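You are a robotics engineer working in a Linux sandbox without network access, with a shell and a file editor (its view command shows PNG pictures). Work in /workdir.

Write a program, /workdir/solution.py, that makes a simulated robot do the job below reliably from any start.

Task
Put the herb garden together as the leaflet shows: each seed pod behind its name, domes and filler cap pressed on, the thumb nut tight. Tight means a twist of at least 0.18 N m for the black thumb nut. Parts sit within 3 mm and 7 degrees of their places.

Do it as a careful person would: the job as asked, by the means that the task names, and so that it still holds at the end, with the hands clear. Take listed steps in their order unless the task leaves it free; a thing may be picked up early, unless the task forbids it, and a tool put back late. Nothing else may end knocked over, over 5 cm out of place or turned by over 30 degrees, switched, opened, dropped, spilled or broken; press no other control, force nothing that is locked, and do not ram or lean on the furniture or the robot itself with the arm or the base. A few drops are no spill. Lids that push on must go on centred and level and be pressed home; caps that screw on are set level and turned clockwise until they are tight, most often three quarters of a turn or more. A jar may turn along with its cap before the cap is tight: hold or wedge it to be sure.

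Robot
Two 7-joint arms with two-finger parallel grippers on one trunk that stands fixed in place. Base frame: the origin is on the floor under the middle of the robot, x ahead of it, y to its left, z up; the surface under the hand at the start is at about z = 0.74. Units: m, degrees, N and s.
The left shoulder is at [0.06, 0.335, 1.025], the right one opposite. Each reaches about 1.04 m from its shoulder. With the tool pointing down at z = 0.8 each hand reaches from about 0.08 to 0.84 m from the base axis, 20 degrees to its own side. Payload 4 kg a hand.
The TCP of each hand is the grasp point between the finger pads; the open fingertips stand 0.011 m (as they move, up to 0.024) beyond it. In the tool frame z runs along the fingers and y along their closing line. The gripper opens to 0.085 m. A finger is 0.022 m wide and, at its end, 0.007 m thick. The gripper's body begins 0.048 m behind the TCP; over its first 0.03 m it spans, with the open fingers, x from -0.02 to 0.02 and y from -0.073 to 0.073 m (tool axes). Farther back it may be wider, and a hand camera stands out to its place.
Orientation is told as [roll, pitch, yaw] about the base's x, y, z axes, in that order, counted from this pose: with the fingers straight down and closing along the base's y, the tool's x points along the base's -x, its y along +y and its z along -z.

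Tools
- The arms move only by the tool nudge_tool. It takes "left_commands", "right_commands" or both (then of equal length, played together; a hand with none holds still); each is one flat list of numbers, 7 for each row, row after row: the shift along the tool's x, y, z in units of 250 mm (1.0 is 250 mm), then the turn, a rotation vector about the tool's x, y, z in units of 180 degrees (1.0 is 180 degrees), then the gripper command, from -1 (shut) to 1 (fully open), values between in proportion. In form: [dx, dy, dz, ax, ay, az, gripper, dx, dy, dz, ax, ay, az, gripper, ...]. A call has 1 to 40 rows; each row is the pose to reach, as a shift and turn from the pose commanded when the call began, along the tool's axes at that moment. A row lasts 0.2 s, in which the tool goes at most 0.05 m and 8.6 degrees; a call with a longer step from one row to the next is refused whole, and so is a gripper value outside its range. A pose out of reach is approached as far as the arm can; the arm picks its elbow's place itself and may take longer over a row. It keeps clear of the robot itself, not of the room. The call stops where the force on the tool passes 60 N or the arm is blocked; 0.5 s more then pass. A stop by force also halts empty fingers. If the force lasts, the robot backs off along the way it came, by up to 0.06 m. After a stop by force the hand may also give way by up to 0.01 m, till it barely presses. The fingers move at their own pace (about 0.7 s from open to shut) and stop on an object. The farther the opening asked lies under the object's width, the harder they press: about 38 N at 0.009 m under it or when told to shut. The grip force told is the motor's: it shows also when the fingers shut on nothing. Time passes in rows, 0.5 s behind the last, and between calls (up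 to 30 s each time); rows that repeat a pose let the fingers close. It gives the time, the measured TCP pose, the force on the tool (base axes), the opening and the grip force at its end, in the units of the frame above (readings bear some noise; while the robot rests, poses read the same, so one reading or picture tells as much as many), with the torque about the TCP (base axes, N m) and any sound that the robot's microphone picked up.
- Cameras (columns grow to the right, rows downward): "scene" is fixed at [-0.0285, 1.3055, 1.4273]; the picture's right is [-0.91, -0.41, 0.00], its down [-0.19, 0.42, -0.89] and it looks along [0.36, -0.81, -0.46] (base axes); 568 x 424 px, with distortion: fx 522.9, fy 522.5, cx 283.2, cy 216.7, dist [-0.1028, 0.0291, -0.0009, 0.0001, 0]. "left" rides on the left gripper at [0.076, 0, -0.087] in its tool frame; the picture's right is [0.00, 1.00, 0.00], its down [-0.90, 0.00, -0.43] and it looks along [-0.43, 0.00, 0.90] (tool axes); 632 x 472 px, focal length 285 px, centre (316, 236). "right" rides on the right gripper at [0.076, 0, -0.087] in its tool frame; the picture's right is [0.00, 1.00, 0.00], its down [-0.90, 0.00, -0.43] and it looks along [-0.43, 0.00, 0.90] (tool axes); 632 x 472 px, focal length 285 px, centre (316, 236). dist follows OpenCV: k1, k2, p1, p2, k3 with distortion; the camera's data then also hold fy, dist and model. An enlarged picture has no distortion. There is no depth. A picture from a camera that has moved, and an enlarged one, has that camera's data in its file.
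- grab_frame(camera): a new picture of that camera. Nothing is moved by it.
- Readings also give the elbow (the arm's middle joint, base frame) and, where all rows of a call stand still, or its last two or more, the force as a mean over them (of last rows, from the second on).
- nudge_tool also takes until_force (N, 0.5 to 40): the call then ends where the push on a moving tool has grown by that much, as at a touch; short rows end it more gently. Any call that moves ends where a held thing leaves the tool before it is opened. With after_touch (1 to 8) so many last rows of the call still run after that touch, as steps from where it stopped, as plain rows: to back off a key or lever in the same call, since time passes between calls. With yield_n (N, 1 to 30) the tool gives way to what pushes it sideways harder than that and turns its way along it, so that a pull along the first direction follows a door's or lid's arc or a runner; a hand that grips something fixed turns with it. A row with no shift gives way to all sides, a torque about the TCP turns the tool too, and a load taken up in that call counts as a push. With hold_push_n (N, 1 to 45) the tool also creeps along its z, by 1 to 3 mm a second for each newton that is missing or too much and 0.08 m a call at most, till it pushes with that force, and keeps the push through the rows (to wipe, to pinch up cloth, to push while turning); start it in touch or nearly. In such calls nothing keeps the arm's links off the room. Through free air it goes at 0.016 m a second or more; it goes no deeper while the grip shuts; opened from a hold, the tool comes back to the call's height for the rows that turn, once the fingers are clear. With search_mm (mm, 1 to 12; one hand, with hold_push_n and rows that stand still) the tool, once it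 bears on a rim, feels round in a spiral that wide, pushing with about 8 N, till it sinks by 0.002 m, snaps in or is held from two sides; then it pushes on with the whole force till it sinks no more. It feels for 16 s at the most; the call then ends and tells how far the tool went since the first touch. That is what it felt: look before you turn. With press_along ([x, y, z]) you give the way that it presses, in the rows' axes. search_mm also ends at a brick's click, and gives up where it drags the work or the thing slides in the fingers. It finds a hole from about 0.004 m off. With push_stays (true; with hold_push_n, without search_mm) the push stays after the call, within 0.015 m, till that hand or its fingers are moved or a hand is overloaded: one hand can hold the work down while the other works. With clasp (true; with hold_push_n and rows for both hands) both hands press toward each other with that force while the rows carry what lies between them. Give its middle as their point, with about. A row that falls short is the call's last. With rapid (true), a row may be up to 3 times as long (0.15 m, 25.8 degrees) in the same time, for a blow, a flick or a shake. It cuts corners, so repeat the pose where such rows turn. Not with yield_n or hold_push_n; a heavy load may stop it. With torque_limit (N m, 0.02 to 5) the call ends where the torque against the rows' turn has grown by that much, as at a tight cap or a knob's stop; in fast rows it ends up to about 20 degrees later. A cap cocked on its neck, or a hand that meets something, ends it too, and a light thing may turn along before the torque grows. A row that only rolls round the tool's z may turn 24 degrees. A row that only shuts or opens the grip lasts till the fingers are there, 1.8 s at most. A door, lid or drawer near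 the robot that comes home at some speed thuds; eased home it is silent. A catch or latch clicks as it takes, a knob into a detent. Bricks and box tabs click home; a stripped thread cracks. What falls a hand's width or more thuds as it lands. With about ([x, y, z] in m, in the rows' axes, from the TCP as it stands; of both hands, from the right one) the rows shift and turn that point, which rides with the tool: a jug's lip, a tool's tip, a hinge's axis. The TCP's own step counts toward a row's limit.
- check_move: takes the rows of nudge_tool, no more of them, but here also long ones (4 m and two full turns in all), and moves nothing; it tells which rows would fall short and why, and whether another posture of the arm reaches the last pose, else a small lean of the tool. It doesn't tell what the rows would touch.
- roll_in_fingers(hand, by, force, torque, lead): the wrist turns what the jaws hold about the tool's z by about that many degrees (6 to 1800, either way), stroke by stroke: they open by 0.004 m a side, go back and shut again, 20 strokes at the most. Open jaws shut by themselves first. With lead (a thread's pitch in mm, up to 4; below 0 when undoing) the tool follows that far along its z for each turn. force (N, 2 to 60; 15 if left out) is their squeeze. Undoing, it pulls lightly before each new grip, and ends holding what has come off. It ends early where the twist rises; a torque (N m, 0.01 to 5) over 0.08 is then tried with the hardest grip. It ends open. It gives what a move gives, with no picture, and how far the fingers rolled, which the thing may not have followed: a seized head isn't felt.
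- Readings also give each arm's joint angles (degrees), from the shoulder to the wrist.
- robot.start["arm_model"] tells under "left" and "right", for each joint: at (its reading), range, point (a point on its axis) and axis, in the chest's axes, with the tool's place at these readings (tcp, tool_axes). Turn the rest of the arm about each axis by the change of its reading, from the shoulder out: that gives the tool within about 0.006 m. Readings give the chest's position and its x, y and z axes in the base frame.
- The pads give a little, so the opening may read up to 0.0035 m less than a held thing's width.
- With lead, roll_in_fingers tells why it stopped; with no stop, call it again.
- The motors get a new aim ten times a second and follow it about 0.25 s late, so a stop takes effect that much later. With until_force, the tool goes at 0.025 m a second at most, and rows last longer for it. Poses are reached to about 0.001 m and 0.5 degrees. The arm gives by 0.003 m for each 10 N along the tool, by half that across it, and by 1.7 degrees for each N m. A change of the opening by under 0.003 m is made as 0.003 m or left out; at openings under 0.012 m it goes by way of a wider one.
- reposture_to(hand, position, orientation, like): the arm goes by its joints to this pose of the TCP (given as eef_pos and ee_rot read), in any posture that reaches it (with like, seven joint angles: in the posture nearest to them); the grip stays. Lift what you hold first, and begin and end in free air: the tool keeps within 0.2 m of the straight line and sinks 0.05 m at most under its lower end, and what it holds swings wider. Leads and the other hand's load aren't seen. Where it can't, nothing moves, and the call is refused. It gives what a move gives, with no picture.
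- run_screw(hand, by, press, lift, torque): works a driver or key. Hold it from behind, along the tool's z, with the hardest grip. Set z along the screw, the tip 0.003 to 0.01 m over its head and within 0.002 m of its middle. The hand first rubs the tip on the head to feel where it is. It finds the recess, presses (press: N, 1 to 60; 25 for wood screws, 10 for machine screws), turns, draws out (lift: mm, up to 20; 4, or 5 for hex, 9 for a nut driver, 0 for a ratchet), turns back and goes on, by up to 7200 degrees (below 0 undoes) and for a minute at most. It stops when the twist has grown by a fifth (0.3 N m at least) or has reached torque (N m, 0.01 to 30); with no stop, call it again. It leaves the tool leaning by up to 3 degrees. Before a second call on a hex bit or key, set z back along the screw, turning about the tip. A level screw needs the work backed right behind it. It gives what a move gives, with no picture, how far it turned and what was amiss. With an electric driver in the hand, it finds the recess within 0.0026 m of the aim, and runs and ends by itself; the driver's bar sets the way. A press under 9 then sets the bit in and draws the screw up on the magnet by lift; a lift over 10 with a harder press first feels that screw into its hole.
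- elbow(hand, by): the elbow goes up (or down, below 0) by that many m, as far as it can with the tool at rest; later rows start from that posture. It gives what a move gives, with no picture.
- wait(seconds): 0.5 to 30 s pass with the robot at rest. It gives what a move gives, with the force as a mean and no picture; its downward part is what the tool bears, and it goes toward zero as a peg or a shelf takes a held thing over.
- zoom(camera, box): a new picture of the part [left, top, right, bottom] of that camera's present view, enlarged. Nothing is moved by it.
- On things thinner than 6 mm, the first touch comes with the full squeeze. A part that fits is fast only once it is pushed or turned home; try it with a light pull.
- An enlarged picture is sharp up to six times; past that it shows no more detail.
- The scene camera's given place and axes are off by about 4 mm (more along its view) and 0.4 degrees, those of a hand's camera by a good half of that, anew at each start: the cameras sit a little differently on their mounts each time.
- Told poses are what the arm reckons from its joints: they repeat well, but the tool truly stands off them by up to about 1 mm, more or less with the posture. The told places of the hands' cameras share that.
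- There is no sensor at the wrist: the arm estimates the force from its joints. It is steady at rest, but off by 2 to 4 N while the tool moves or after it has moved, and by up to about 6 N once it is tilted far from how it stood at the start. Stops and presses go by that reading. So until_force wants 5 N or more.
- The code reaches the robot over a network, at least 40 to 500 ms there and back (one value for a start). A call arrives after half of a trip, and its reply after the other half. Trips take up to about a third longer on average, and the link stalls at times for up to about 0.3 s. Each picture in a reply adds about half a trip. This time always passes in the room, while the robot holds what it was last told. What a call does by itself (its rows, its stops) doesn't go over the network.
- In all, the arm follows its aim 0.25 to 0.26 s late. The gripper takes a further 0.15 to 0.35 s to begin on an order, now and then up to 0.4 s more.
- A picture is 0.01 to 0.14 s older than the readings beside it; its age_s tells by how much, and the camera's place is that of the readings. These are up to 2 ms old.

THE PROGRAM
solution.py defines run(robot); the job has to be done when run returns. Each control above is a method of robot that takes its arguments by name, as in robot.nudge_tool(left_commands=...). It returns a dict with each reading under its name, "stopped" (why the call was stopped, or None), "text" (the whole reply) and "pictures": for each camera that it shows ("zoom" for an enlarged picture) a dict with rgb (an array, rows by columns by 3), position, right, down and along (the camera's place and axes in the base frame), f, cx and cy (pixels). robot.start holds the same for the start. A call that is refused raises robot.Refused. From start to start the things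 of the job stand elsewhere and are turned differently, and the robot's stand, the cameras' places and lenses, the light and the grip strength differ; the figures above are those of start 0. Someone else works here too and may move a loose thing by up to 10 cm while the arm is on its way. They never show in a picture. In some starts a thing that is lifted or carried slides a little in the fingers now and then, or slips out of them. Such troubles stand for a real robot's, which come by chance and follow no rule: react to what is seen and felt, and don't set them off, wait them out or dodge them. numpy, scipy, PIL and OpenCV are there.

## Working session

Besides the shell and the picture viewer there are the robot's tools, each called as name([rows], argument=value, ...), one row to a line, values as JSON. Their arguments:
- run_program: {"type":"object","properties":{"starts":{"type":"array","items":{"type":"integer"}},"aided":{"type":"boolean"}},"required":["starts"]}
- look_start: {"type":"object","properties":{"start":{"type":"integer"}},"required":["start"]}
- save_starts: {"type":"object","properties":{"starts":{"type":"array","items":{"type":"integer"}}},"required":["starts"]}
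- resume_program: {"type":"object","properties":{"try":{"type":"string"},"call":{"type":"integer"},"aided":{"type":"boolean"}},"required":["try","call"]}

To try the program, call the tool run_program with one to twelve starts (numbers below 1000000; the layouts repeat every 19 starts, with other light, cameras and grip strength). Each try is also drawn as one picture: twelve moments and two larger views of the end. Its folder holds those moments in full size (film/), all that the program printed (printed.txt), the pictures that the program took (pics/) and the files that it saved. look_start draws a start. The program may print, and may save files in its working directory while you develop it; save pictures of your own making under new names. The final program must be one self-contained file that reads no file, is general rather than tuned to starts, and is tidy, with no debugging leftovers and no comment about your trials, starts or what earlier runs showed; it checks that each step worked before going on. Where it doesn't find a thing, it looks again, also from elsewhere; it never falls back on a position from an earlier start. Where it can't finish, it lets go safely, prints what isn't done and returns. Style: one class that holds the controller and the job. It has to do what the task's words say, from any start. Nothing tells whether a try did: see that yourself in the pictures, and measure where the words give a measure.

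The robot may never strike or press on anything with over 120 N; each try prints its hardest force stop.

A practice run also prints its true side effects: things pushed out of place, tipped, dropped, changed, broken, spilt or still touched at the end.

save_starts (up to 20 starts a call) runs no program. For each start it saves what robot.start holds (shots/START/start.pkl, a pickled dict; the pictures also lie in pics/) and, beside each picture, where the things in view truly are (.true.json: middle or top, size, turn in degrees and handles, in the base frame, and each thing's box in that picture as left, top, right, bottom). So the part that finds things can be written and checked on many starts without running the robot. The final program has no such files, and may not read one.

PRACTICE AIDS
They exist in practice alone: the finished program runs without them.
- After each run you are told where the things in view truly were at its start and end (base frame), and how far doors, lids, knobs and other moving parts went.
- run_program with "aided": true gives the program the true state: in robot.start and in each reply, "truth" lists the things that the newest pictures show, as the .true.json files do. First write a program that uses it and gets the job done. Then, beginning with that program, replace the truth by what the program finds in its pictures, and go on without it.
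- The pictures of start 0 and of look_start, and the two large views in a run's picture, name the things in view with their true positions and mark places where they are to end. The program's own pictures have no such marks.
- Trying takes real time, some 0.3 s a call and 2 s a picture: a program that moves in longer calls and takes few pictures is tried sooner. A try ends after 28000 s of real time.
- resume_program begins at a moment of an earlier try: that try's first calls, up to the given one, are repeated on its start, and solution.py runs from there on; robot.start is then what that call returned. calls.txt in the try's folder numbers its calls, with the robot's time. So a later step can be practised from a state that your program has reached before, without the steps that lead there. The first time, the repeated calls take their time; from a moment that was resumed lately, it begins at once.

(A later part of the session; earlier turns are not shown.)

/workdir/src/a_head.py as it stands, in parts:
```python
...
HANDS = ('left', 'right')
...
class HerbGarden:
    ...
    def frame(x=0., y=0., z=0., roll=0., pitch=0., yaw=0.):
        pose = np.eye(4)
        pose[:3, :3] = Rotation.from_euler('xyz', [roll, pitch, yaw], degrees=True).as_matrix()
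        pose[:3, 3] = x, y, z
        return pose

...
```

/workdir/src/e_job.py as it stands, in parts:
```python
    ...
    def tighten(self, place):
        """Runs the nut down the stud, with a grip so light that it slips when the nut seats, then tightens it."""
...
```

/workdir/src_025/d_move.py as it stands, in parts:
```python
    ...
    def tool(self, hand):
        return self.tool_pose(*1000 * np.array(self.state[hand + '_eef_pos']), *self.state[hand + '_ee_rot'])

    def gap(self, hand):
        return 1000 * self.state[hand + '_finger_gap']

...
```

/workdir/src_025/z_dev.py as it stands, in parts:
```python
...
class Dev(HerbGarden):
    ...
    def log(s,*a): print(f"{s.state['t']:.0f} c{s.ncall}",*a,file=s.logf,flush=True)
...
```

View /workdir/v/m1.png

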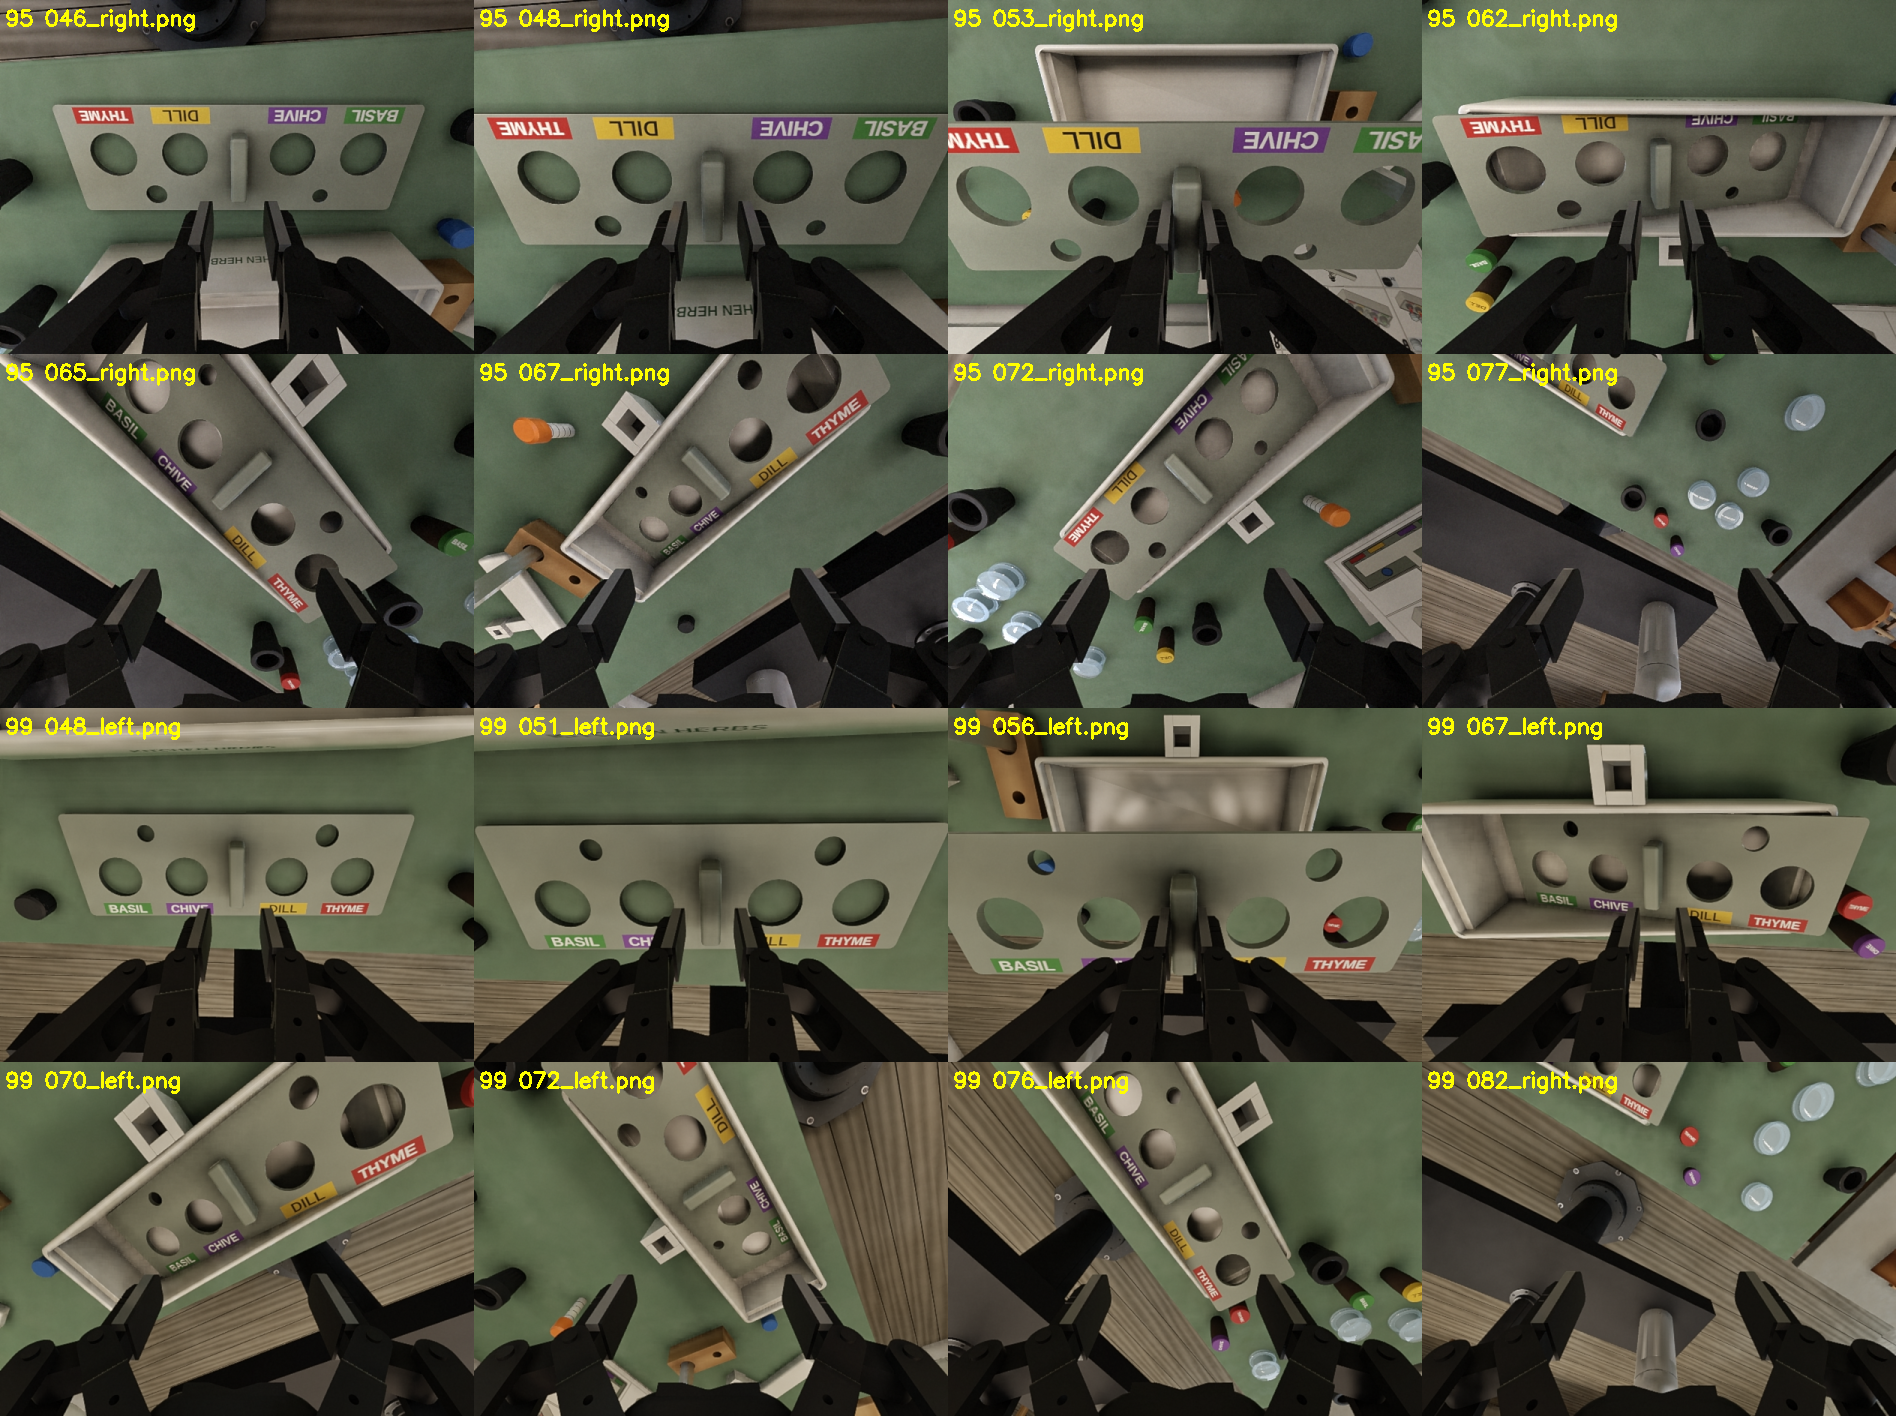

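```bash
cd /workdir; grep -n "def insert" -A28 src/e_job.py; cat mkres.py; cat src/x_run.py; cat mk.sh
```

```text
243:    def insert(self, hand, place):
244-        """Brings the held part into its place, feeling for the way if it catches on a rim.
245-
246-        The hood would swing in the fingers under that push, so it is lifted and aimed anew instead.
247-        """
248-        for _ in range(4):
249-            goal = self.aim(hand, place)
250-            self.travel(hand, self.shifted(goal, z=place.entry + 16))
251-            self.move(hand, self.shifted(goal, z=place.entry + 7))
252-            leeway = max(min(place.entry / 2, 4), place.entry / 4) + 2
253-            goal = self.shifted(goal, z=-2)
254-            if self.lower(hand, goal) < leeway:
255-                return
256-            if place.kind != 'hood':
257-                self.push(hand, 10, 2, search_mm=4)
258-                if self.lower(hand, self.shifted(self.tool(hand), z=goal[2, 3] - self.tool(hand)[2, 3])) < leeway:
259-                    return
260-        raise self.Setback(f'the {place.kind} did not go into its place')
261-
262-    def release(self, hand, place):
263-        """Opens the fingers round the held part, which now stands at this place."""
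264-        hold, self.held[hand] = self.held[hand], None
265-        hold.part.pose = self.shifted(hold.seat, *(self.tool(hand) @ hold.pose - hold.seat)[:2, 3])
266-        if place.base:
267-            hold.part.place, place.part = place, hold.part
268-            self.settle()
269-        else:
270-            hold.part.upset = place.kind in ROUND
271-        self.grip(hand, GRIPS[place.kind].width + RELEASE)
# writes src/x_state.py with the parts known at the first view after a call: mkres.py RUN START CALL
import sys,re,pickle,numpy as np
run,s,c=map(int,sys.argv[1:4]); L=open(f'runs/{run:03d}_start{s}/log.txt').read()
n=next(int(m[2]) for m in re.finditer(r'c(\d+) view (\d+)',L) if int(m[1])>c)
d=pickle.load(open(f'runs/{run:03d}_start{s}/v{n:03d}.pkl','rb'))
open('src/x_state.py','w').write('STATE='+repr(dict(hand=d['hand'],parts=[(k,p.round(4).tolist(),pl) for k,p,pl in d['parts']],mount={h:m.round(6).tolist() for h,m in d['mount'].items()},mat={h:np.asarray(m).tolist() for h,m in d['mat'].items()}))+'''
def restore(s):
    s.parts=[Record(kind=k,pose=np.array(p),place=None,upset=False,seated=pl) for k,p,pl in STATE['parts']]
    s.mount={h:np.array(m) for h,m in STATE['mount'].items()}; s.mat_colour={h:np.array(m) for h,m in STATE['mat'].items()}
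    s.steps=s.places(HERBS); s.working=STATE['hand']; s.mat=np.float32([(300,-600),(900,-600),(900,600),(300,600)])
    for pl in s.steps:
        pl.base=s.part(pl.on); want=pl.base.pose@pl.pose; pl.hand=s.working; pl.snaps=-1
        c=[p for p in s.parts if p.kind==pl.kind and p.seated and not p.place]
        if c:
            p=min(c,key=lambda p:np.linalg.norm((p.pose-want)[:3,3])); p.place=pl; pl.part=p; pl.pose=np.linalg.inv(pl.base.pose)@p.pose
    pics={h:s.call('grab_frame',camera=h)['pictures'][h] for h in HANDS}; s.robot.start['pictures']=pics
    s.opening={h:s.gap(h) for h in HANDS}
''')
print(n,d['hand'])
def run(robot):
    g=Dev(robot)
    try: g.run()
    except Exception:
        g.log(traceback.format_exc()); print(traceback.format_exc()[-150:])
cd /workdir/src; cat a_head.py b_see.py c_find.py d_move.py e_job.py "$@" > ../solution.py
```

```bash
cd /workdir; cp solution.py sol_026.py; cat > solution.py <<'EOF'
def run(robot):
    s=robot.start
    print(s['text'][:900])
    r=robot.grab_frame(camera='scene')
    for t in r.get('truth',[]):
        if 'deck' in t['name'] or 'trough' in t['name']: print({k:v for k,v in t.items() if k!='box'})
EOF
```

```text
(no output)
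```

resume_program(try="027_start95", call=45, aided=true)

```text
start 95: the program ran to its end; ended at 90 s after 1 calls; force stops 0; side effects: herb deck is still touched; picture: runs/028_start95/film.png
truly, at the start (base frame, m): herb trough middle [0.508, 0.116, 0.776], turned -90.0 degrees; grey planter deck middle [0.336, 0.11, 0.755], turned -93.0 degrees; net basket middle [0.421, -0.404, 0.768], turned 58.0 degrees; green basil pod middle [0.598, -0.109, 0.767], turned -70.0 degrees; net basket middle [0.51, -0.161, 0.768], turned 64.0 degrees; purple chive pod middle [0.283, -0.244, 0.767], turned -117.0 degrees; net basket middle [0.679, -0.051, 0.768], turned -68.0 degrees; yellow dill pod middle [0.672, -0.137, 0.767], turned -124.0 degrees; net basket middle [0.335, -0.111, 0.768], turned -69.0 degrees; red thyme pod middle [0.324, -0.18, 0.767], turned -107.0 degrees; orange dipstick middle [0.628, 0.187, 0.775], turned -150.0 degrees; lamp post middle [0.57, 0.345, 0.836], turned -90.0 degrees; white lamp hood middle [0.517, 0.524, 0.75], turned -32.0 degrees; clear dome middle [0.403, -0.23, 0.758], turned -85.0 degrees; clear dome middle [0.396, -0.306, 0.758], turned -92.0 degrees; clear dome middle [0.477, -0.302, 0.758], turned -89.0 degrees
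truly, at the end (base frame, m): herb trough middle [0.508, 0.116, 0.776], turned -90.0 degrees; grey planter deck middle [0.489, 0.116, 0.834], turned -90.0 degrees; net basket middle [0.421, -0.404, 0.768], turned 58.0 degrees; green basil pod middle [0.598, -0.109, 0.767], turned -70.0 degrees; net basket middle [0.51, -0.161, 0.768], turned 64.0 degrees; purple chive pod middle [0.283, -0.244, 0.767], turned -117.0 degrees; net basket middle [0.679, -0.051, 0.768], turned -68.0 degrees; yellow dill pod middle [0.672, -0.137, 0.767], turned -124.0 degrees; net basket middle [0.335, -0.111, 0.768], turned -69.0 degrees; red thyme pod middle [0.324, -0.18, 0.767], turned -107.0 degrees; orange dipstick middle [0.628, 0.187, 0.775], turned -150.0 degrees; lamp post middle [0.57, 0.345, 0.836], turned -90.0 degrees; white lamp hood middle [0.517, 0.524, 0.75], turned -32.0 degrees; clear dome middle [0.403, -0.23, 0.758], turned -85.0 degrees; clear dome middle [0.396, -0.306, 0.758], turned -92.0 degrees; clear dome middle [0.477, -0.302, 0.758], turned -89.0 degrees
t: 89.3
left_eef_pos: [0.3983, 0.5187, 1.0715]
left_ee_rot: [-0.3, 0.1, 118.6]
left_ft_force: [-0.8, -0.2, 0.3]
left_wrist_torque: [0.07, -0.32, 0.11]
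left_finger_gap: 0.0851
left_grip_force: 0.0
left_joint angles: [-76.1, 21.7, -66.5, 88.6, 20.0, 82.6, 70.0]
left_elbow: [0.087, 0.4781, 1.4181]
right_eef_pos: [0.4884, 0.1157, 0.8549]
right_ee_rot: [0.3, 0.0, -0.1]
right_ft_force: [0.1, -0.3, 1.0]
right_wrist_torque: [0.28, -0.13, 0.11]
right_finger_gap: 0.0141
right_grip_force: 34.2
right_joint angles: [24.2, 63.5, -59.0, 60.5, 51.2, 79.2, 106.3]
right_elbow: [0.405, -0.1841, 1.217]
right joints allow a turn about the tool's z of: [330.0, -70.0]
chest position: [0.0, -0.0, 1.025]
chest axes: [[1.0, 0.0, 0.0], [0.0, 1.0, 0.0], [0.0, 0.0, 1.0]]
{'name': 'herb trough', 'centre': [0.508, 0.116, 0.776], 'size': [0.33, 0.157, 0.072], 'yaw': -90.0, 'tilt': 0, 'foot_top_z': [0.74, 0.812]}
{'name': 'grey planter deck', 'centre': [0.489, 0.116, 0.834], 'size': [0.316, 0.106, 0.03], 'yaw': -90.0, 'tilt': 0, 'foot_top_z': [0.818, 0.85]}
```

resume_program(try="027_start95", call=46, aided=true)

```text
start 95: the program ran to its end; ended at 91 s after 1 calls; force stops 0; side effects: herb deck is still touched; picture: runs/029_start95/film.png
truly, at the start (base frame, m): herb trough middle [0.508, 0.116, 0.776], turned -90.0 degrees; grey planter deck middle [0.336, 0.11, 0.755], turned -93.0 degrees; net basket middle [0.421, -0.404, 0.768], turned 58.0 degrees; green basil pod middle [0.598, -0.109, 0.767], turned -70.0 degrees; net basket middle [0.51, -0.161, 0.768], turned 64.0 degrees; purple chive pod middle [0.283, -0.244, 0.767], turned -117.0 degrees; net basket middle [0.679, -0.051, 0.768], turned -68.0 degrees; yellow dill pod middle [0.672, -0.137, 0.767], turned -124.0 degrees; net basket middle [0.335, -0.111, 0.768], turned -69.0 degrees; red thyme pod middle [0.324, -0.18, 0.767], turned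 -107.0 degrees; orange dipstick middle [0.628, 0.187, 0.775], turned -150.0 degrees; lamp post middle [0.57, 0.345, 0.836], turned -90.0 degrees; white lamp hood middle [0.517, 0.524, 0.75], turned -32.0 degrees; clear dome middle [0.403, -0.23, 0.758], turned -85.0 degrees; clear dome middle [0.396, -0.306, 0.758], turned -92.0 degrees; clear dome middle [0.477, -0.302, 0.758], turned -89.0 degrees
truly, at the end (base frame, m): herb trough middle [0.508, 0.116, 0.776], turned -90.0 degrees; grey planter deck middle [0.49, 0.115, 0.823], turned -90.0 degrees; net basket middle [0.421, -0.404, 0.768], turned 58.0 degrees; green basil pod middle [0.598, -0.109, 0.767], turned -70.0 degrees; net basket middle [0.51, -0.161, 0.768], turned 64.0 degrees; purple chive pod middle [0.283, -0.244, 0.767], turned -117.0 degrees; net basket middle [0.679, -0.051, 0.768], turned -68.0 degrees; yellow dill pod middle [0.672, -0.137, 0.767], turned -124.0 degrees; net basket middle [0.335, -0.111, 0.768], turned -69.0 degrees; red thyme pod middle [0.324, -0.18, 0.767], turned -107.0 degrees; orange dipstick middle [0.628, 0.187, 0.775], turned -150.0 degrees; lamp post middle [0.57, 0.345, 0.836], turned -90.0 degrees; white lamp hood middle [0.517, 0.524, 0.75], turned -32.0 degrees; clear dome middle [0.403, -0.23, 0.758], turned -85.0 degrees; clear dome middle [0.396, -0.306, 0.758], turned -92.0 degrees; clear dome middle [0.477, -0.302, 0.758], turned -89.0 degrees
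t: 91.2
left_eef_pos: [0.3982, 0.5187, 1.0716]
left_ee_rot: [-0.3, 0.1, 118.6]
left_ft_force: [-0.9, -0.2, 0.4]
left_wrist_torque: [0.1, -0.38, 0.15]
left_finger_gap: 0.0851
left_grip_force: 0.0
left_joint angles: [-76.1, 21.7, -66.5, 88.5, 20.0, 82.6, 70.0]
left_elbow: [0.087, 0.4781, 1.4181]
right_eef_pos: [0.4891, 0.1149, 0.844]
right_ee_rot: [-0.8, -0.1, -0.1]
right_ft_force: [1.3, 1.2, 3.2]
right_wrist_torque: [-0.3, -0.19, -0.04]
right_finger_gap: 0.0141
right_grip_force: 34.2
right_joint angles: [25.0, 64.4, -57.9, 60.1, 51.6, 79.2, 106.3]
right_elbow: [0.405, -0.1781, 1.212]
right joints allow a turn about the tool's z of: [330.0, -70.0]
chest position: [0.0, -0.0, 1.025]
chest axes: [[1.0, 0.0, 0.0], [0.0, 1.0, 0.0], [0.0, 0.0, 1.0]]
stopped in row 5 (right hand): the force on the tool changed by as much as was asked; the commanded pose now lies on the row's line, as far along a
{'name': 'herb trough', 'centre': [0.508, 0.116, 0.776], 'size': [0.33, 0.157, 0.072], 'yaw': -90.0, 'tilt': 0, 'foot_top_z': [0.74, 0.812]}
{'name': 'grey planter deck', 'centre': [0.49, 0.115, 0.823], 'size': [0.316, 0.106, 0.03], 'yaw': -90.0, 'tilt': 1, 'foot_top_z': [0.804, 0.842]}
```

resume_program(try="027_start95", call=47, aided=true)

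```text
start 95: the program ran to its end; ended at 93 s after 1 calls; force stops 0; side effects: herb deck is still touched; picture: runs/030_start95/film.png
truly, at the start (base frame, m): herb trough middle [0.508, 0.116, 0.776], turned -90.0 degrees; grey planter deck middle [0.336, 0.11, 0.755], turned -93.0 degrees; net basket middle [0.421, -0.404, 0.768], turned 58.0 degrees; green basil pod middle [0.598, -0.109, 0.767], turned -70.0 degrees; net basket middle [0.51, -0.161, 0.768], turned 64.0 degrees; purple chive pod middle [0.283, -0.244, 0.767], turned -117.0 degrees; net basket middle [0.679, -0.051, 0.768], turned -68.0 degrees; yellow dill pod middle [0.672, -0.137, 0.767], turned -124.0 degrees; net basket middle [0.335, -0.111, 0.768], turned -69.0 degrees; red thyme pod middle [0.324, -0.18, 0.767], turned -107.0 degrees; orange dipstick middle [0.628, 0.187, 0.775], turned -150.0 degrees; lamp post middle [0.57, 0.345, 0.836], turned -90.0 degrees; white lamp hood middle [0.517, 0.524, 0.75], turned -32.0 degrees; clear dome middle [0.403, -0.23, 0.758], turned -85.0 degrees; clear dome middle [0.396, -0.306, 0.758], turned -92.0 degrees; clear dome middle [0.477, -0.302, 0.758], turned -89.0 degrees
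truly, at the end (base frame, m): herb trough middle [0.503, 0.114, 0.776], turned -90.0 degrees; grey planter deck middle [0.483, 0.095, 0.824], turned -90.0 degrees; net basket middle [0.421, -0.404, 0.768], turned 58.0 degrees; green basil pod middle [0.598, -0.109, 0.767], turned -70.0 degrees; net basket middle [0.51, -0.161, 0.768], turned 64.0 degrees; purple chive pod middle [0.283, -0.244, 0.767], turned -117.0 degrees; net basket middle [0.679, -0.051, 0.768], turned -68.0 degrees; yellow dill pod middle [0.672, -0.137, 0.767], turned -124.0 degrees; net basket middle [0.335, -0.111, 0.768], turned -69.0 degrees; red thyme pod middle [0.324, -0.18, 0.767], turned -107.0 degrees; orange dipstick middle [0.628, 0.187, 0.775], turned -150.0 degrees; lamp post middle [0.57, 0.345, 0.836], turned -90.0 degrees; white lamp hood middle [0.517, 0.524, 0.75], turned -32.0 degrees; clear dome middle [0.403, -0.23, 0.758], turned -85.0 degrees; clear dome middle [0.396, -0.306, 0.758], turned -92.0 degrees; clear dome middle [0.477, -0.302, 0.758], turned -89.0 degrees
t: 92.7
left_eef_pos: [0.3984, 0.5188, 1.0714]
left_ee_rot: [-0.3, 0.1, 118.6]
left_ft_force: [-0.8, -0.1, 0.2]
left_wrist_torque: [0.07, -0.37, 0.14]
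left_finger_gap: 0.0851
left_grip_force: 0.0
left_joint angles: [-76.1, 21.7, -66.5, 88.5, 20.0, 82.6, 70.0]
left_elbow: [0.087, 0.4781, 1.4181]
right_eef_pos: [0.4827, 0.095, 0.8447]
right_ee_rot: [-0.3, -0.5, -0.3]
right_ft_force: [6.6, 5.2, 1.0]
right_wrist_torque: [-0.39, -0.23, 0.24]
right_finger_gap: 0.0141
right_grip_force: 34.1
right_joint angles: [21.7, 62.2, -58.3, 66.6, 51.5, 76.2, 104.2]
right_elbow: [0.407, -0.2011, 1.226]
right joints allow a turn about the tool's z of: [340.0, -80.0]
chest position: [0.0002, 0.0001, 1.025]
chest axes: [[1.0, 0.0, -0.0002], [0.0, 1.0, -0.0001], [0.0002, 0.0001, 1.0]]
{'name': 'herb trough', 'centre': [0.503, 0.114, 0.776], 'size': [0.33, 0.157, 0.072], 'yaw': -90.0, 'tilt': 0, 'foot_top_z': [0.74, 0.812]}
{'name': 'grey planter deck', 'centre': [0.483, 0.095, 0.824], 'size': [0.316, 0.106, 0.03], 'yaw': -90.0, 'tilt': 2, 'foot_top_z': [0.804, 0.844]}
```

```bash
cd /workdir; s=102; awk '$1>=300' runs/027_start$s/calls.txt | tr '\n' ';' | sed 's/nudge_tool/n/g; s/grab_frame/G/g; s/ s / /g' | cut -c1-1500; echo; python - <<'EOF'
import glob,cv2,numpy as np
ims=[]
fs=sorted(glob.glob(f'runs/027_start102/pics/*.png'))
z=[i for i,f in enumerate(fs) if 'zoom' in f]; print(z,len(fs))
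i0=z[2]-1
for f in fs[i0:i0+20]:
    im=cv2.resize(cv2.imread(f),(474,354),interpolation=cv2.INTER_AREA); cv2.putText(im,f.split('/')[-1],(5,25),0,.7,(0,255,255),2); ims.append(im)
cv2.imwrite('v/m1.png',np.vstack([np.hstack(ims[i:i+4]) for i in range(0,20,4)]))
EOF
```

```text
300 483.7 n;301 483.8 G;302 484.0 zoom;303 486.8 n;304 487.6 n;305 490.2 n;306 491.4 n;307 492.5 n;308 492.6 G;309 496.4 n;310 496.5 G;311 498.2 n;312 498.3 G;313 500.1 n;314 501.2 n;315 506.3 n;316 506.4 G;317 506.7 zoom;318 508.9 n;319 509.7 n;320 511.1 n;321 518.4 n;322 520.0 n;323 521.3 n;324 526.5 n;325 527.8 n;326 532.2 n;327 533.4 n;328 537.9 n;329 539.3 n;330 543.8 n;331 545.0 n;332 549.4 n;333 550.6 n;334 555.0 n;335 556.4 n;336 561.0 n;337 562.4 n;338 566.9 n;339 568.0 n;340 572.5 n;341 573.9 n;342 578.4 n;343 579.5 n;344 584.0 n;345 585.4 n;346 589.8 n;347 590.8 n;348 592.4 n;349 593.6 n;350 594.3 n;351 599.0 n;352 600.2 n;353 604.6 n;354 605.6 n;355 607.2 n;356 608.4 n;357 609.1 n;358 614.0 n;359 615.4 n;360 620.5 n;361 621.6 n;362 623.2 n;363 625.2 n;364 626.0 n;365 630.8 n;366 632.2 n;367 637.2 n;368 638.4 n;369 640.6 n;370 642.9 n;371 643.6 n;372 648.5 n;373 649.7 n;374 652.4 n;375 653.8 n;376 655.4 n;377 657.6 n;378 658.4 n;379 661.1 n;380 662.4 n;381 663.6 n;382 664.7 n;383 668.9 n;384 672.1 n;385 672.1 G;386 673.9 n;387 673.9 G;388 676.2 n;389 676.3 G;390 678.7 n;391 678.8 G;392 680.0 n;393 685.3 n;394 685.4 G;395 687.8 n;396 688.0 G;397 690.3 n;398 690.4 G;399 692.9 n;400 692.9 G;401 696.6 n;402 700.2 n;403 700.3 G;404 703.4 n;405 703.5 G;406 705.6 n;407 706.6 n;408 711.1 n;409 711.1 G;410 712.9 n;411 713.1 G;412 716.1 n;413 716.2 G;414 718.7 n;415 718.7 G;416 719.9 n;417 722.5 n;418 722.5 G;419 725.0 n;420 725.1 G;421 727.4 n;422 727.5 G;423 730.0 n;424 73

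[79, 80, 88, 93] 130
```

View /workdir/v/m1.png

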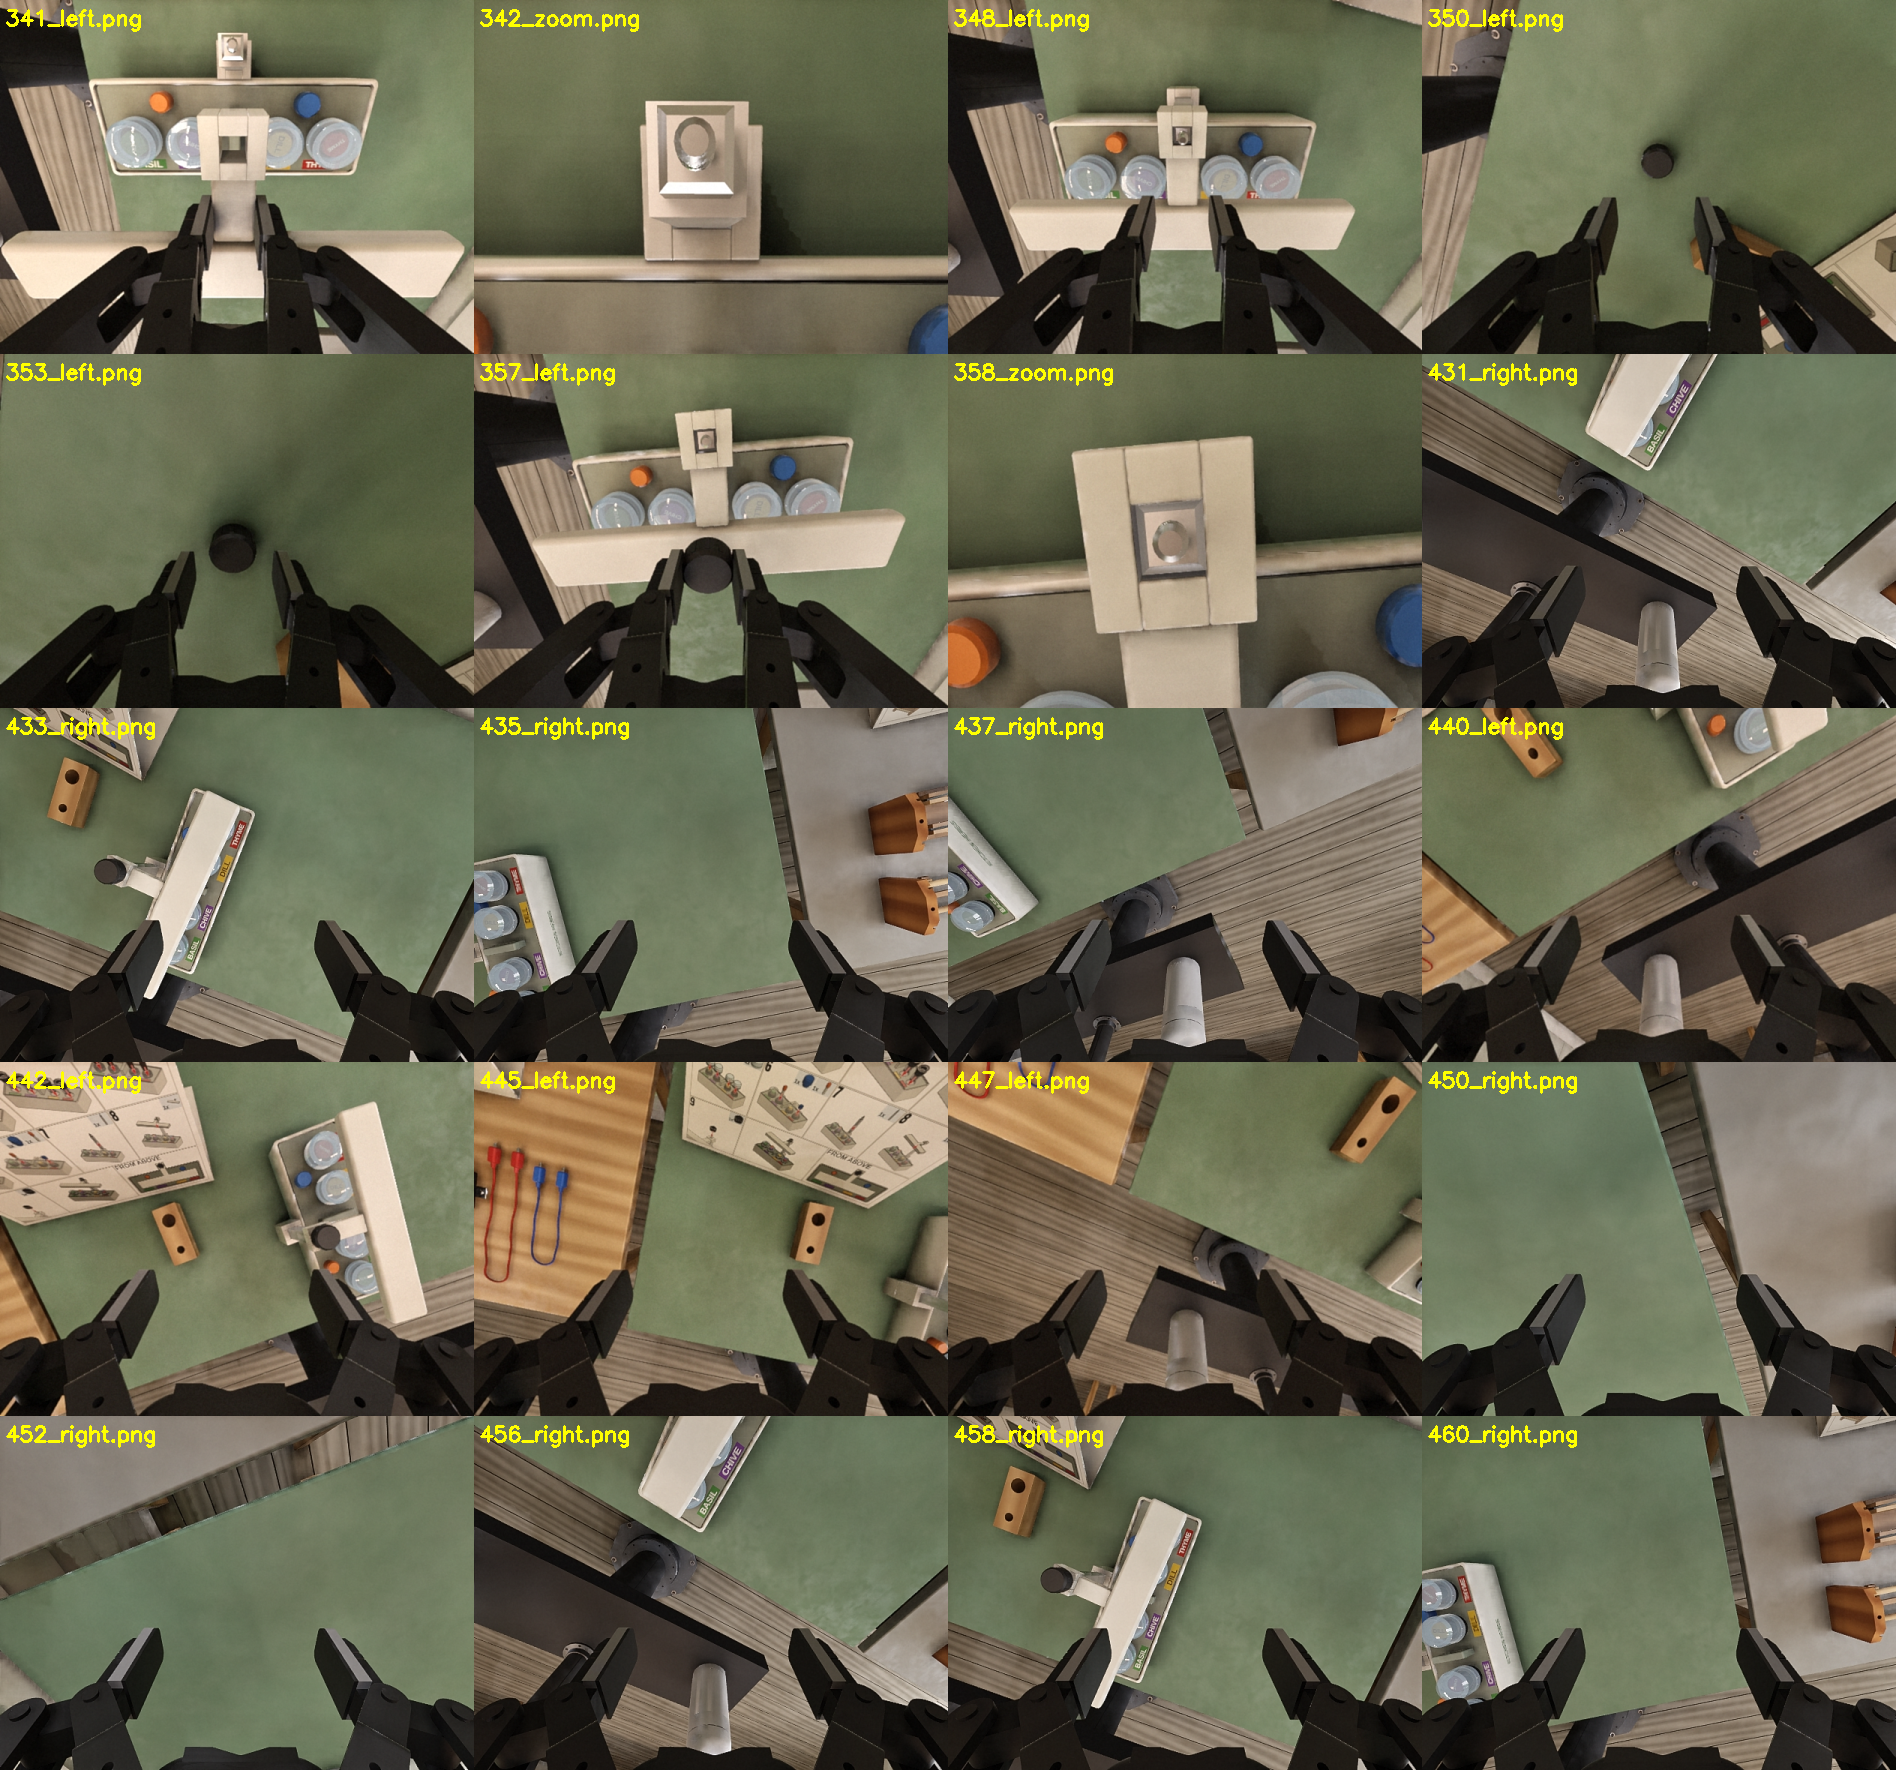

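```bash
cd /workdir; cat > src/x_102.py <<'EOF'
def run(robot):
    g=Dev(robot); hand='left'; g.working=hand; g.opening={h:g.gap(h) for h in HANDS}
    T=g.tool(hand); nut=Record(kind='nut',pose=g.frame(T[0,3],T[1,3],940),place=None)
    place=Record(hand=hand,part=nut)
    call=g.call
    def spy(control,**kw):
        r=call(control,**kw)
        if control=='nudge_tool' and g.ncall>22 and len(kw[hand+'_commands'])>7:
            robot_r=robot.grab_frame(camera='scene')
            T={t['name'].split()[-1]:t for t in robot_r.get('truth',[])}
            g.log('SPY',*[f"{k}{[round(x*1000) for x in T[k]['centre']]} y{T[k]['yaw']} t{T[k]['tilt']}" for k in('trough','post','hood','nut') if k in T])
        return r
    g.call=spy
    try: g.tighten(place)
    except Exception: print(traceback.format_exc()[-200:])
EOF
sh mk.sh z_dev.py x_102.py
```

```text
(no output)
```

resume_program(try="027_start102", call=322, aided=true)

```text
start 102: the program ran to its end; ended at 644 s after 59 calls; force stops 0; side effects: none; picture: runs/031_start102/film.png
truly, at the start (base frame, m): herb trough middle [0.711, -0.078, 0.776], turned 4.0 degrees; grey planter deck middle [0.463, 0.027, 0.755], turned -91.0 degrees; net basket middle [0.456, -0.234, 0.768], turned 153.0 degrees; green basil pod middle [0.557, -0.348, 0.767], turned -123.0 degrees; net basket middle [0.453, -0.489, 0.768], turned -7.0 degrees; purple chive pod middle [0.418, -0.307, 0.767], turned 138.0 degrees; net basket middle [0.586, -0.243, 0.768], turned 112.0 degrees; yellow dill pod middle [0.656, -0.233, 0.767], turned -116.0 degrees; net basket middle [0.757, -0.402, 0.768], turned -104.0 degrees; red thyme pod middle [0.488, -0.347, 0.767], turned -154.0 degrees; orange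 dipstick middle [0.609, 0.205, 0.775], turned 157.0 degrees; lamp post middle [0.67, 0.245, 0.836], turned -90.0 degrees; white lamp hood middle [0.516, 0.464, 0.75], turned 16.0 degrees; clear dome middle [0.391, -0.405, 0.758], turned -79.0 degrees; clear dome middle [0.507, -0.415, 0.758], turned -84.0 degrees; clear dome middle [0.597, -0.435, 0.758], turned -77.0 degrees
truly, at the end (base frame, m): herb trough middle [0.551, -0.059, 0.776], turned 4.0 degrees; grey planter deck middle [0.552, -0.078, 0.819], turned 4.0 degrees; net basket middle [0.504, -0.089, 0.798], turned 156.0 degrees; green basil pod middle [0.438, -0.093, 0.813], turned -90.0 degrees; net basket middle [0.437, -0.093, 0.798], turned 43.0 degrees; purple chive pod middle [0.504, -0.088, 0.813], turned 156.0 degrees; net basket middle [0.603, -0.082, 0.798], turned 114.0 degrees; yellow dill pod middle [0.604, -0.082, 0.813], turned -98.0 degrees; net basket middle [0.668, -0.079, 0.798], turned -71.0 degrees; red thyme pod middle [0.669, -0.078, 0.813], turned -136.0 degrees; orange dipstick middle [0.468, -0.047, 0.795], turned 85.0 degrees; lamp post middle [0.547, -0.001, 0.861], turned -86.0 degrees; white lamp hood middle [0.548, -0.049, 0.929], turned 0.0 degrees; clear dome middle [0.437, -0.093, 0.837], turned -31.0 degrees; clear dome middle [0.504, -0.089, 0.837], turned -51.0 degrees; clear dome middle [0.603, -0.082, 0.837], turned -44.0 degrees
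```

```bash
cd /workdir; sed 's/, / /g' runs/031_start102/log.txt | tr -d "[]" | cut -c1-170
```

```text
521 c1   . l 1  546.4 -2.5 973.2 0.4 -0.4 10.0 F 1.8 -1.3 0.9 Tz 0.12 g 42.4 0.1 q7 120.1  
527 c2   . l 12  546.5 -3.7 969.8 0.3 0.1 -65.1 F 2.3 -1.2 1.3 Tz 0.11 g 42.4 0.0 q7 -125.3  
528 c3   . l 1  546.6 -3.5 969.9 0.3 0.2 -65.1 F 2.4 -1.3 1.4 Tz 0.11 g 30.1 17.5 q7 -125.3  
532 c4   . l 11  546.4 -2.9 969.2 0.6 -0.3 34.4 F 0.2 2.8 2.5 Tz 0.0 g 30.1 17.0 q7 86.1  
534 c5   . l 1  546.9 -3.8 970.0 0.1 -0.1 34.9 F 0.6 0.8 2.1 Tz 0.02 g 42.4 0.0 q7 85.6  
538 c6   . l 11  546.7 -3.6 968.0 0.2 0.1 -64.9 F 1.8 1.2 1.3 Tz -0.07 g 42.4 0.0 q7 -122.4  
540 c7   . l 1  546.6 -3.2 967.8 0.2 0.1 -65.2 F 1.5 1.0 1.4 Tz 0.0 g 29.1 17.3 q7 -122.1  
544 c8   . l 11  546.8 -2.8 967.0 0.7 0.0 34.8 F 0.2 0.9 -0.8 Tz 0.0 g 29.1 17.6 q7 86.5  
545 c9   . l 1  546.8 -3.3 968.0 0.0 -0.3 34.8 F 2.0 -0.3 -0.1 Tz -0.07 g 41.6 0.1 q7 86.2  
550 c10   . l 11  547.0 -3.8 967.8 0.3 0.2 -64.6 F 2.5 -0.7 1.4 Tz 0.04 g 41.6 0.2 q7 -124.1  
551 c11   . l 1  547.0 -3.8 967.5 0.3 0.2 -64.7 F 2.7 -0.7 1.3 Tz 0.02 g 29.6 18.0 q7 -124.1  
556 c12   . l 11  545.9 -3.0 966.9 0.6 -0.2 35.1 F 1.5 2.8 1.6 Tz 0.04 g 29.6 17.7 q7 86.1  
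557 c13   . l 1  546.3 -3.5 967.0 0.3 -0.3 35.3 F 2.7 1.1 1.4 Tz -0.02 g 42.4 0.1 q7 85.8  
561 c14   . l 11  546.5 -3.5 968.1 0.3 0.2 -65.1 F 2.4 -2.0 0.5 Tz 0.07 g 42.4 0.1 q7 -123.8  
563 c15   . l 1  546.6 -3.4 968.1 0.3 0.3 -65.1 F 2.6 -2.1 0.7 Tz 0.09 g 29.1 16.9 q7 -123.8  
567 c16   . l 11  546.2 -2.6 967.2 0.8 -0.2 34.5 F 1.1 2.0 0.1 Tz 0.16 g 29.1 17.9 q7 86.8  
568 c17   . l 1  546.9 -3.5 967.7 0.2 -0.3 34.8 F 1.6 -0.7 0.6 Tz 0.04 g 42.4 0.1 q7 86.4  
573 c18   . l 11  546.9 -3.9 967.4 0.2 0.3 -64.8 F 2.8 -0.4 0.0 Tz 0.04 g 42.4 0.0 q7 -124.0  
575 c19   . l 1  547.0 -3.8 967.2 0.2 0.3 -64.9 F 3.0 -0.7 0.0 Tz 0.05 g 30.1 17.9 q7 -124.0  
579 c20   . l 11  546.4 -2.6 966.8 0.6 -0.4 35.0 F 2.0 1.5 0.8 Tz -0.1 g 30.1 17.3 q7 86.0  
580 c21   . l 1  546.4 -3.7 968.0 0.1 -0.2 35.1 F 2.4 -0.8 1.3 Tz -0.09 g 41.9 0.0 q7 86.0  
585 c22   . l 11  547.2 -3.4 967.0 0.4 0.1 -65.0 F 1.8 -0.4 1.3 Tz 0.05 g 41.9 0.0 q7 -123.6  
586 c23   . l 1  546.9 -3.8 966.9 0.3 0.2 -65.0 F 2.0 -0.6 1.1 Tz 0.07 g 29.6 17.0 q7 -123.7  
590 c24   . l 11  546.7 -2.7 966.5 0.5 -0.3 35.1 F 1.1 2.2 0.0 Tz 0.0 g 29.6 17.2 q7 85.9  
590 c24 SPY trough551 -59 776 y4.0 t0 post546 -1 861 y-86.0 t1 hood548 -49 928 y3.0 t4
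592 c25   . l 1  546.9 -2.5 966.5 0.4 -0.2 35.1 F 1.3 2.5 0.0 Tz 0.01 g 29.6 35.1 q7 86.1  
593 c26   . l 5  546.9 -2.9 966.5 0.7 -0.1 15.1 F 1.5 2.8 0.2 Tz 0.05 g 29.6 35.0 q7 105.0  
593 c26 SPY trough551 -59 776 y4.0 t0 post546 -1 861 y-86.0 t1 hood548 -49 928 y3.0 t3
595 c27   . l 1  546.6 -3.6 967.2 0.2 -0.1 15.0 F 3.0 0.6 0.0 Tz 0.06 g 41.6 0.0 q7 104.9  
595 c27 resists False (19s)
596 c28   . l 1  546.6 -3.4 967.0 0.2 -0.1 15.0 F 2.9 0.6 0.0 Tz 0.06 g 41.6 0.1 q7 104.9  
600 c29   . l 12  546.8 -3.4 967.8 0.3 0.0 -64.8 F 0.8 0.0 0.7 Tz -0.03 g 41.6 0.1 q7 -121.6  
600 c29 SPY trough551 -59 776 y4.0 t0 post546 -1 861 y-86.0 t1 hood548 -49 928 y3.0 t3
602 c30   . l 1  547.0 -3.3 967.8 0.3 0.1 -64.8 F 0.8 0.0 0.7 Tz -0.01 g 30.1 18.0 q7 -121.6  
606 c31   . l 11  546.5 -2.7 966.9 0.5 -0.3 35.1 F 0.4 2.2 0.3 Tz 0.05 g 30.1 17.8 q7 85.6  
606 c31 SPY trough551 -59 776 y4.0 t0 post546 -1 861 y-86.0 t1 hood547 -49 929 y1.0 t2
608 c32   . l 1  546.5 -2.7 966.9 0.5 -0.2 35.2 F 0.5 2.4 0.2 Tz 0.03 g 30.1 35.9 q7 85.7  
609 c33   . l 5  546.4 -2.8 966.9 0.7 -0.1 15.0 F 2.0 1.8 1.7 Tz -0.1 g 30.1 35.5 q7 104.6  
609 c33 SPY trough551 -59 776 y4.0 t0 post546 -1 861 y-86.0 t1 hood547 -49 929 y1.0 t2
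610 c34   . l 1  546.7 -3.2 967.2 0.2 -0.1 15.1 F 2.3 0.1 1.1 Tz -0.11 g 41.9 0.1 q7 104.5  
610 c34 resists False (21s)
611 c35   . l 1  546.6 -3.6 967.3 0.2 -0.1 15.1 F 2.3 0.0 1.1 Tz -0.11 g 41.9 0.1 q7 104.5  
616 c36   . l 12  546.5 -4.0 967.4 0.3 0.2 -64.7 F 3.0 0.9 1.2 Tz -0.1 g 41.9 0.1 q7 -123.6  
616 c36 SPY trough551 -59 776 y4.0 t0 post546 -1 861 y-86.0 t1 hood547 -49 929 y1.0 t2
618 c37   . l 1  546.6 -3.8 967.3 0.3 0.2 -64.8 F 3.0 0.7 1.4 Tz -0.07 g 29.1 17.6 q7 -123.6  
622 c38   . l 11  545.7 -3.6 968.2 0.3 -0.3 35.2 F -0.7 0.5 2.5 Tz 0.27 g 29.1 18.8 q7 83.4  
622 c38 SPY trough551 -59 776 y4.0 t0 post548 0 861 y-88.0 t1 hood548 -47 930 y-1.0 t1
623 c39   . l 1  546.2 -3.6 968.2 0.4 -0.1 35.5 F -0.5 -0.1 3.6 Tz 0.24 g 29.1 35.7 q7 83.4  
625 c40   . l 5  546.6 -1.4 968.3 0.4 -0.1 16.2 F -0.1 3.2 3.8 Tz 0.44 g 29.6 34.9 q7 101.8  
625 c40 SPY trough551 -59 776 y4.0 t0 post547 0 861 y-89.0 t1 hood546 -47 930 y-3.0 t1
627 c41   . l 1  546.4 -0.9 968.3 0.3 0.0 16.5 F 3.4 0.7 0.6 Tz -0.04 g 41.9 0.1 q7 101.5  
627 c41 resists True (22s)
628 c42   . l 1  546.4 -0.9 968.3 0.3 0.0 16.5 F 3.3 0.7 0.6 Tz -0.04 g 41.9 0.1 q7 101.5  
633 c43   . l 12  546.6 -3.4 966.6 0.2 0.2 -66.0 F 0.5 -0.5 1.1 Tz 0.09 g 41.9 0.1 q7 -123.1  
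633 c43 SPY trough551 -59 776 y4.0 t0 post547 -1 861 y-86.0 t1 hood547 -49 929 y0.0 t1
634 c44   . l 1  546.9 -3.1 966.5 0.2 0.2 -66.1 F 0.4 -0.4 1.4 Tz 0.09 g 29.6 17.9 q7 -123.1  
639 c45   . l 11  545.9 -2.9 967.2 0.6 -0.1 33.8 F 0.8 1.1 0.8 Tz 0.05 g 29.6 17.2 q7 85.5  
639 c45 SPY trough551 -59 776 y4.0 t0 post548 0 861 y-88.0 t1 hood547 -47 930 y-2.0 t1
640 c46   . l 1  546.4 -3.3 967.3 0.4 -0.2 34.1 F 0.7 0.8 0.9 Tz -0.03 g 29.6 35.2 q7 85.2  
642 c47   . l 5  546.7 -1.9 967.3 0.6 -0.1 14.7 F -1.0 4.0 0.3 Tz 0.41 g 29.6 33.8 q7 103.7  
642 c47 SPY trough551 -59 776 y4.0 t0 post548 -1 861 y-88.0 t1 hood547 -48 929 y-2.0 t1
644 c48   . l 1  546.9 -2.0 967.3 0.6 -0.1 14.4 F 2.2 0.4 -0.5 Tz 0.1 g 41.9 0.0 q7 104.0  
644 c48 resists True (19s)
644 c48 tighten  (405s)
```

```bash
cd /workdir; cat > peek.py <<'EOF'
def run(robot):
    s=robot.start
    print([l for l in s['text'].split('\n') if not l.startswith(('right','chest','left_elbow','left joints'))])
    r=robot.grab_frame(camera='left')
    for t in r.get('truth',[]):
        if t['name'].split()[-1] in('trough','post','hood','nut'): print(t['name'],t['centre'],t['yaw'],t['tilt'])
EOF
cp peek.py solution.py
```

```text
(no output)
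```

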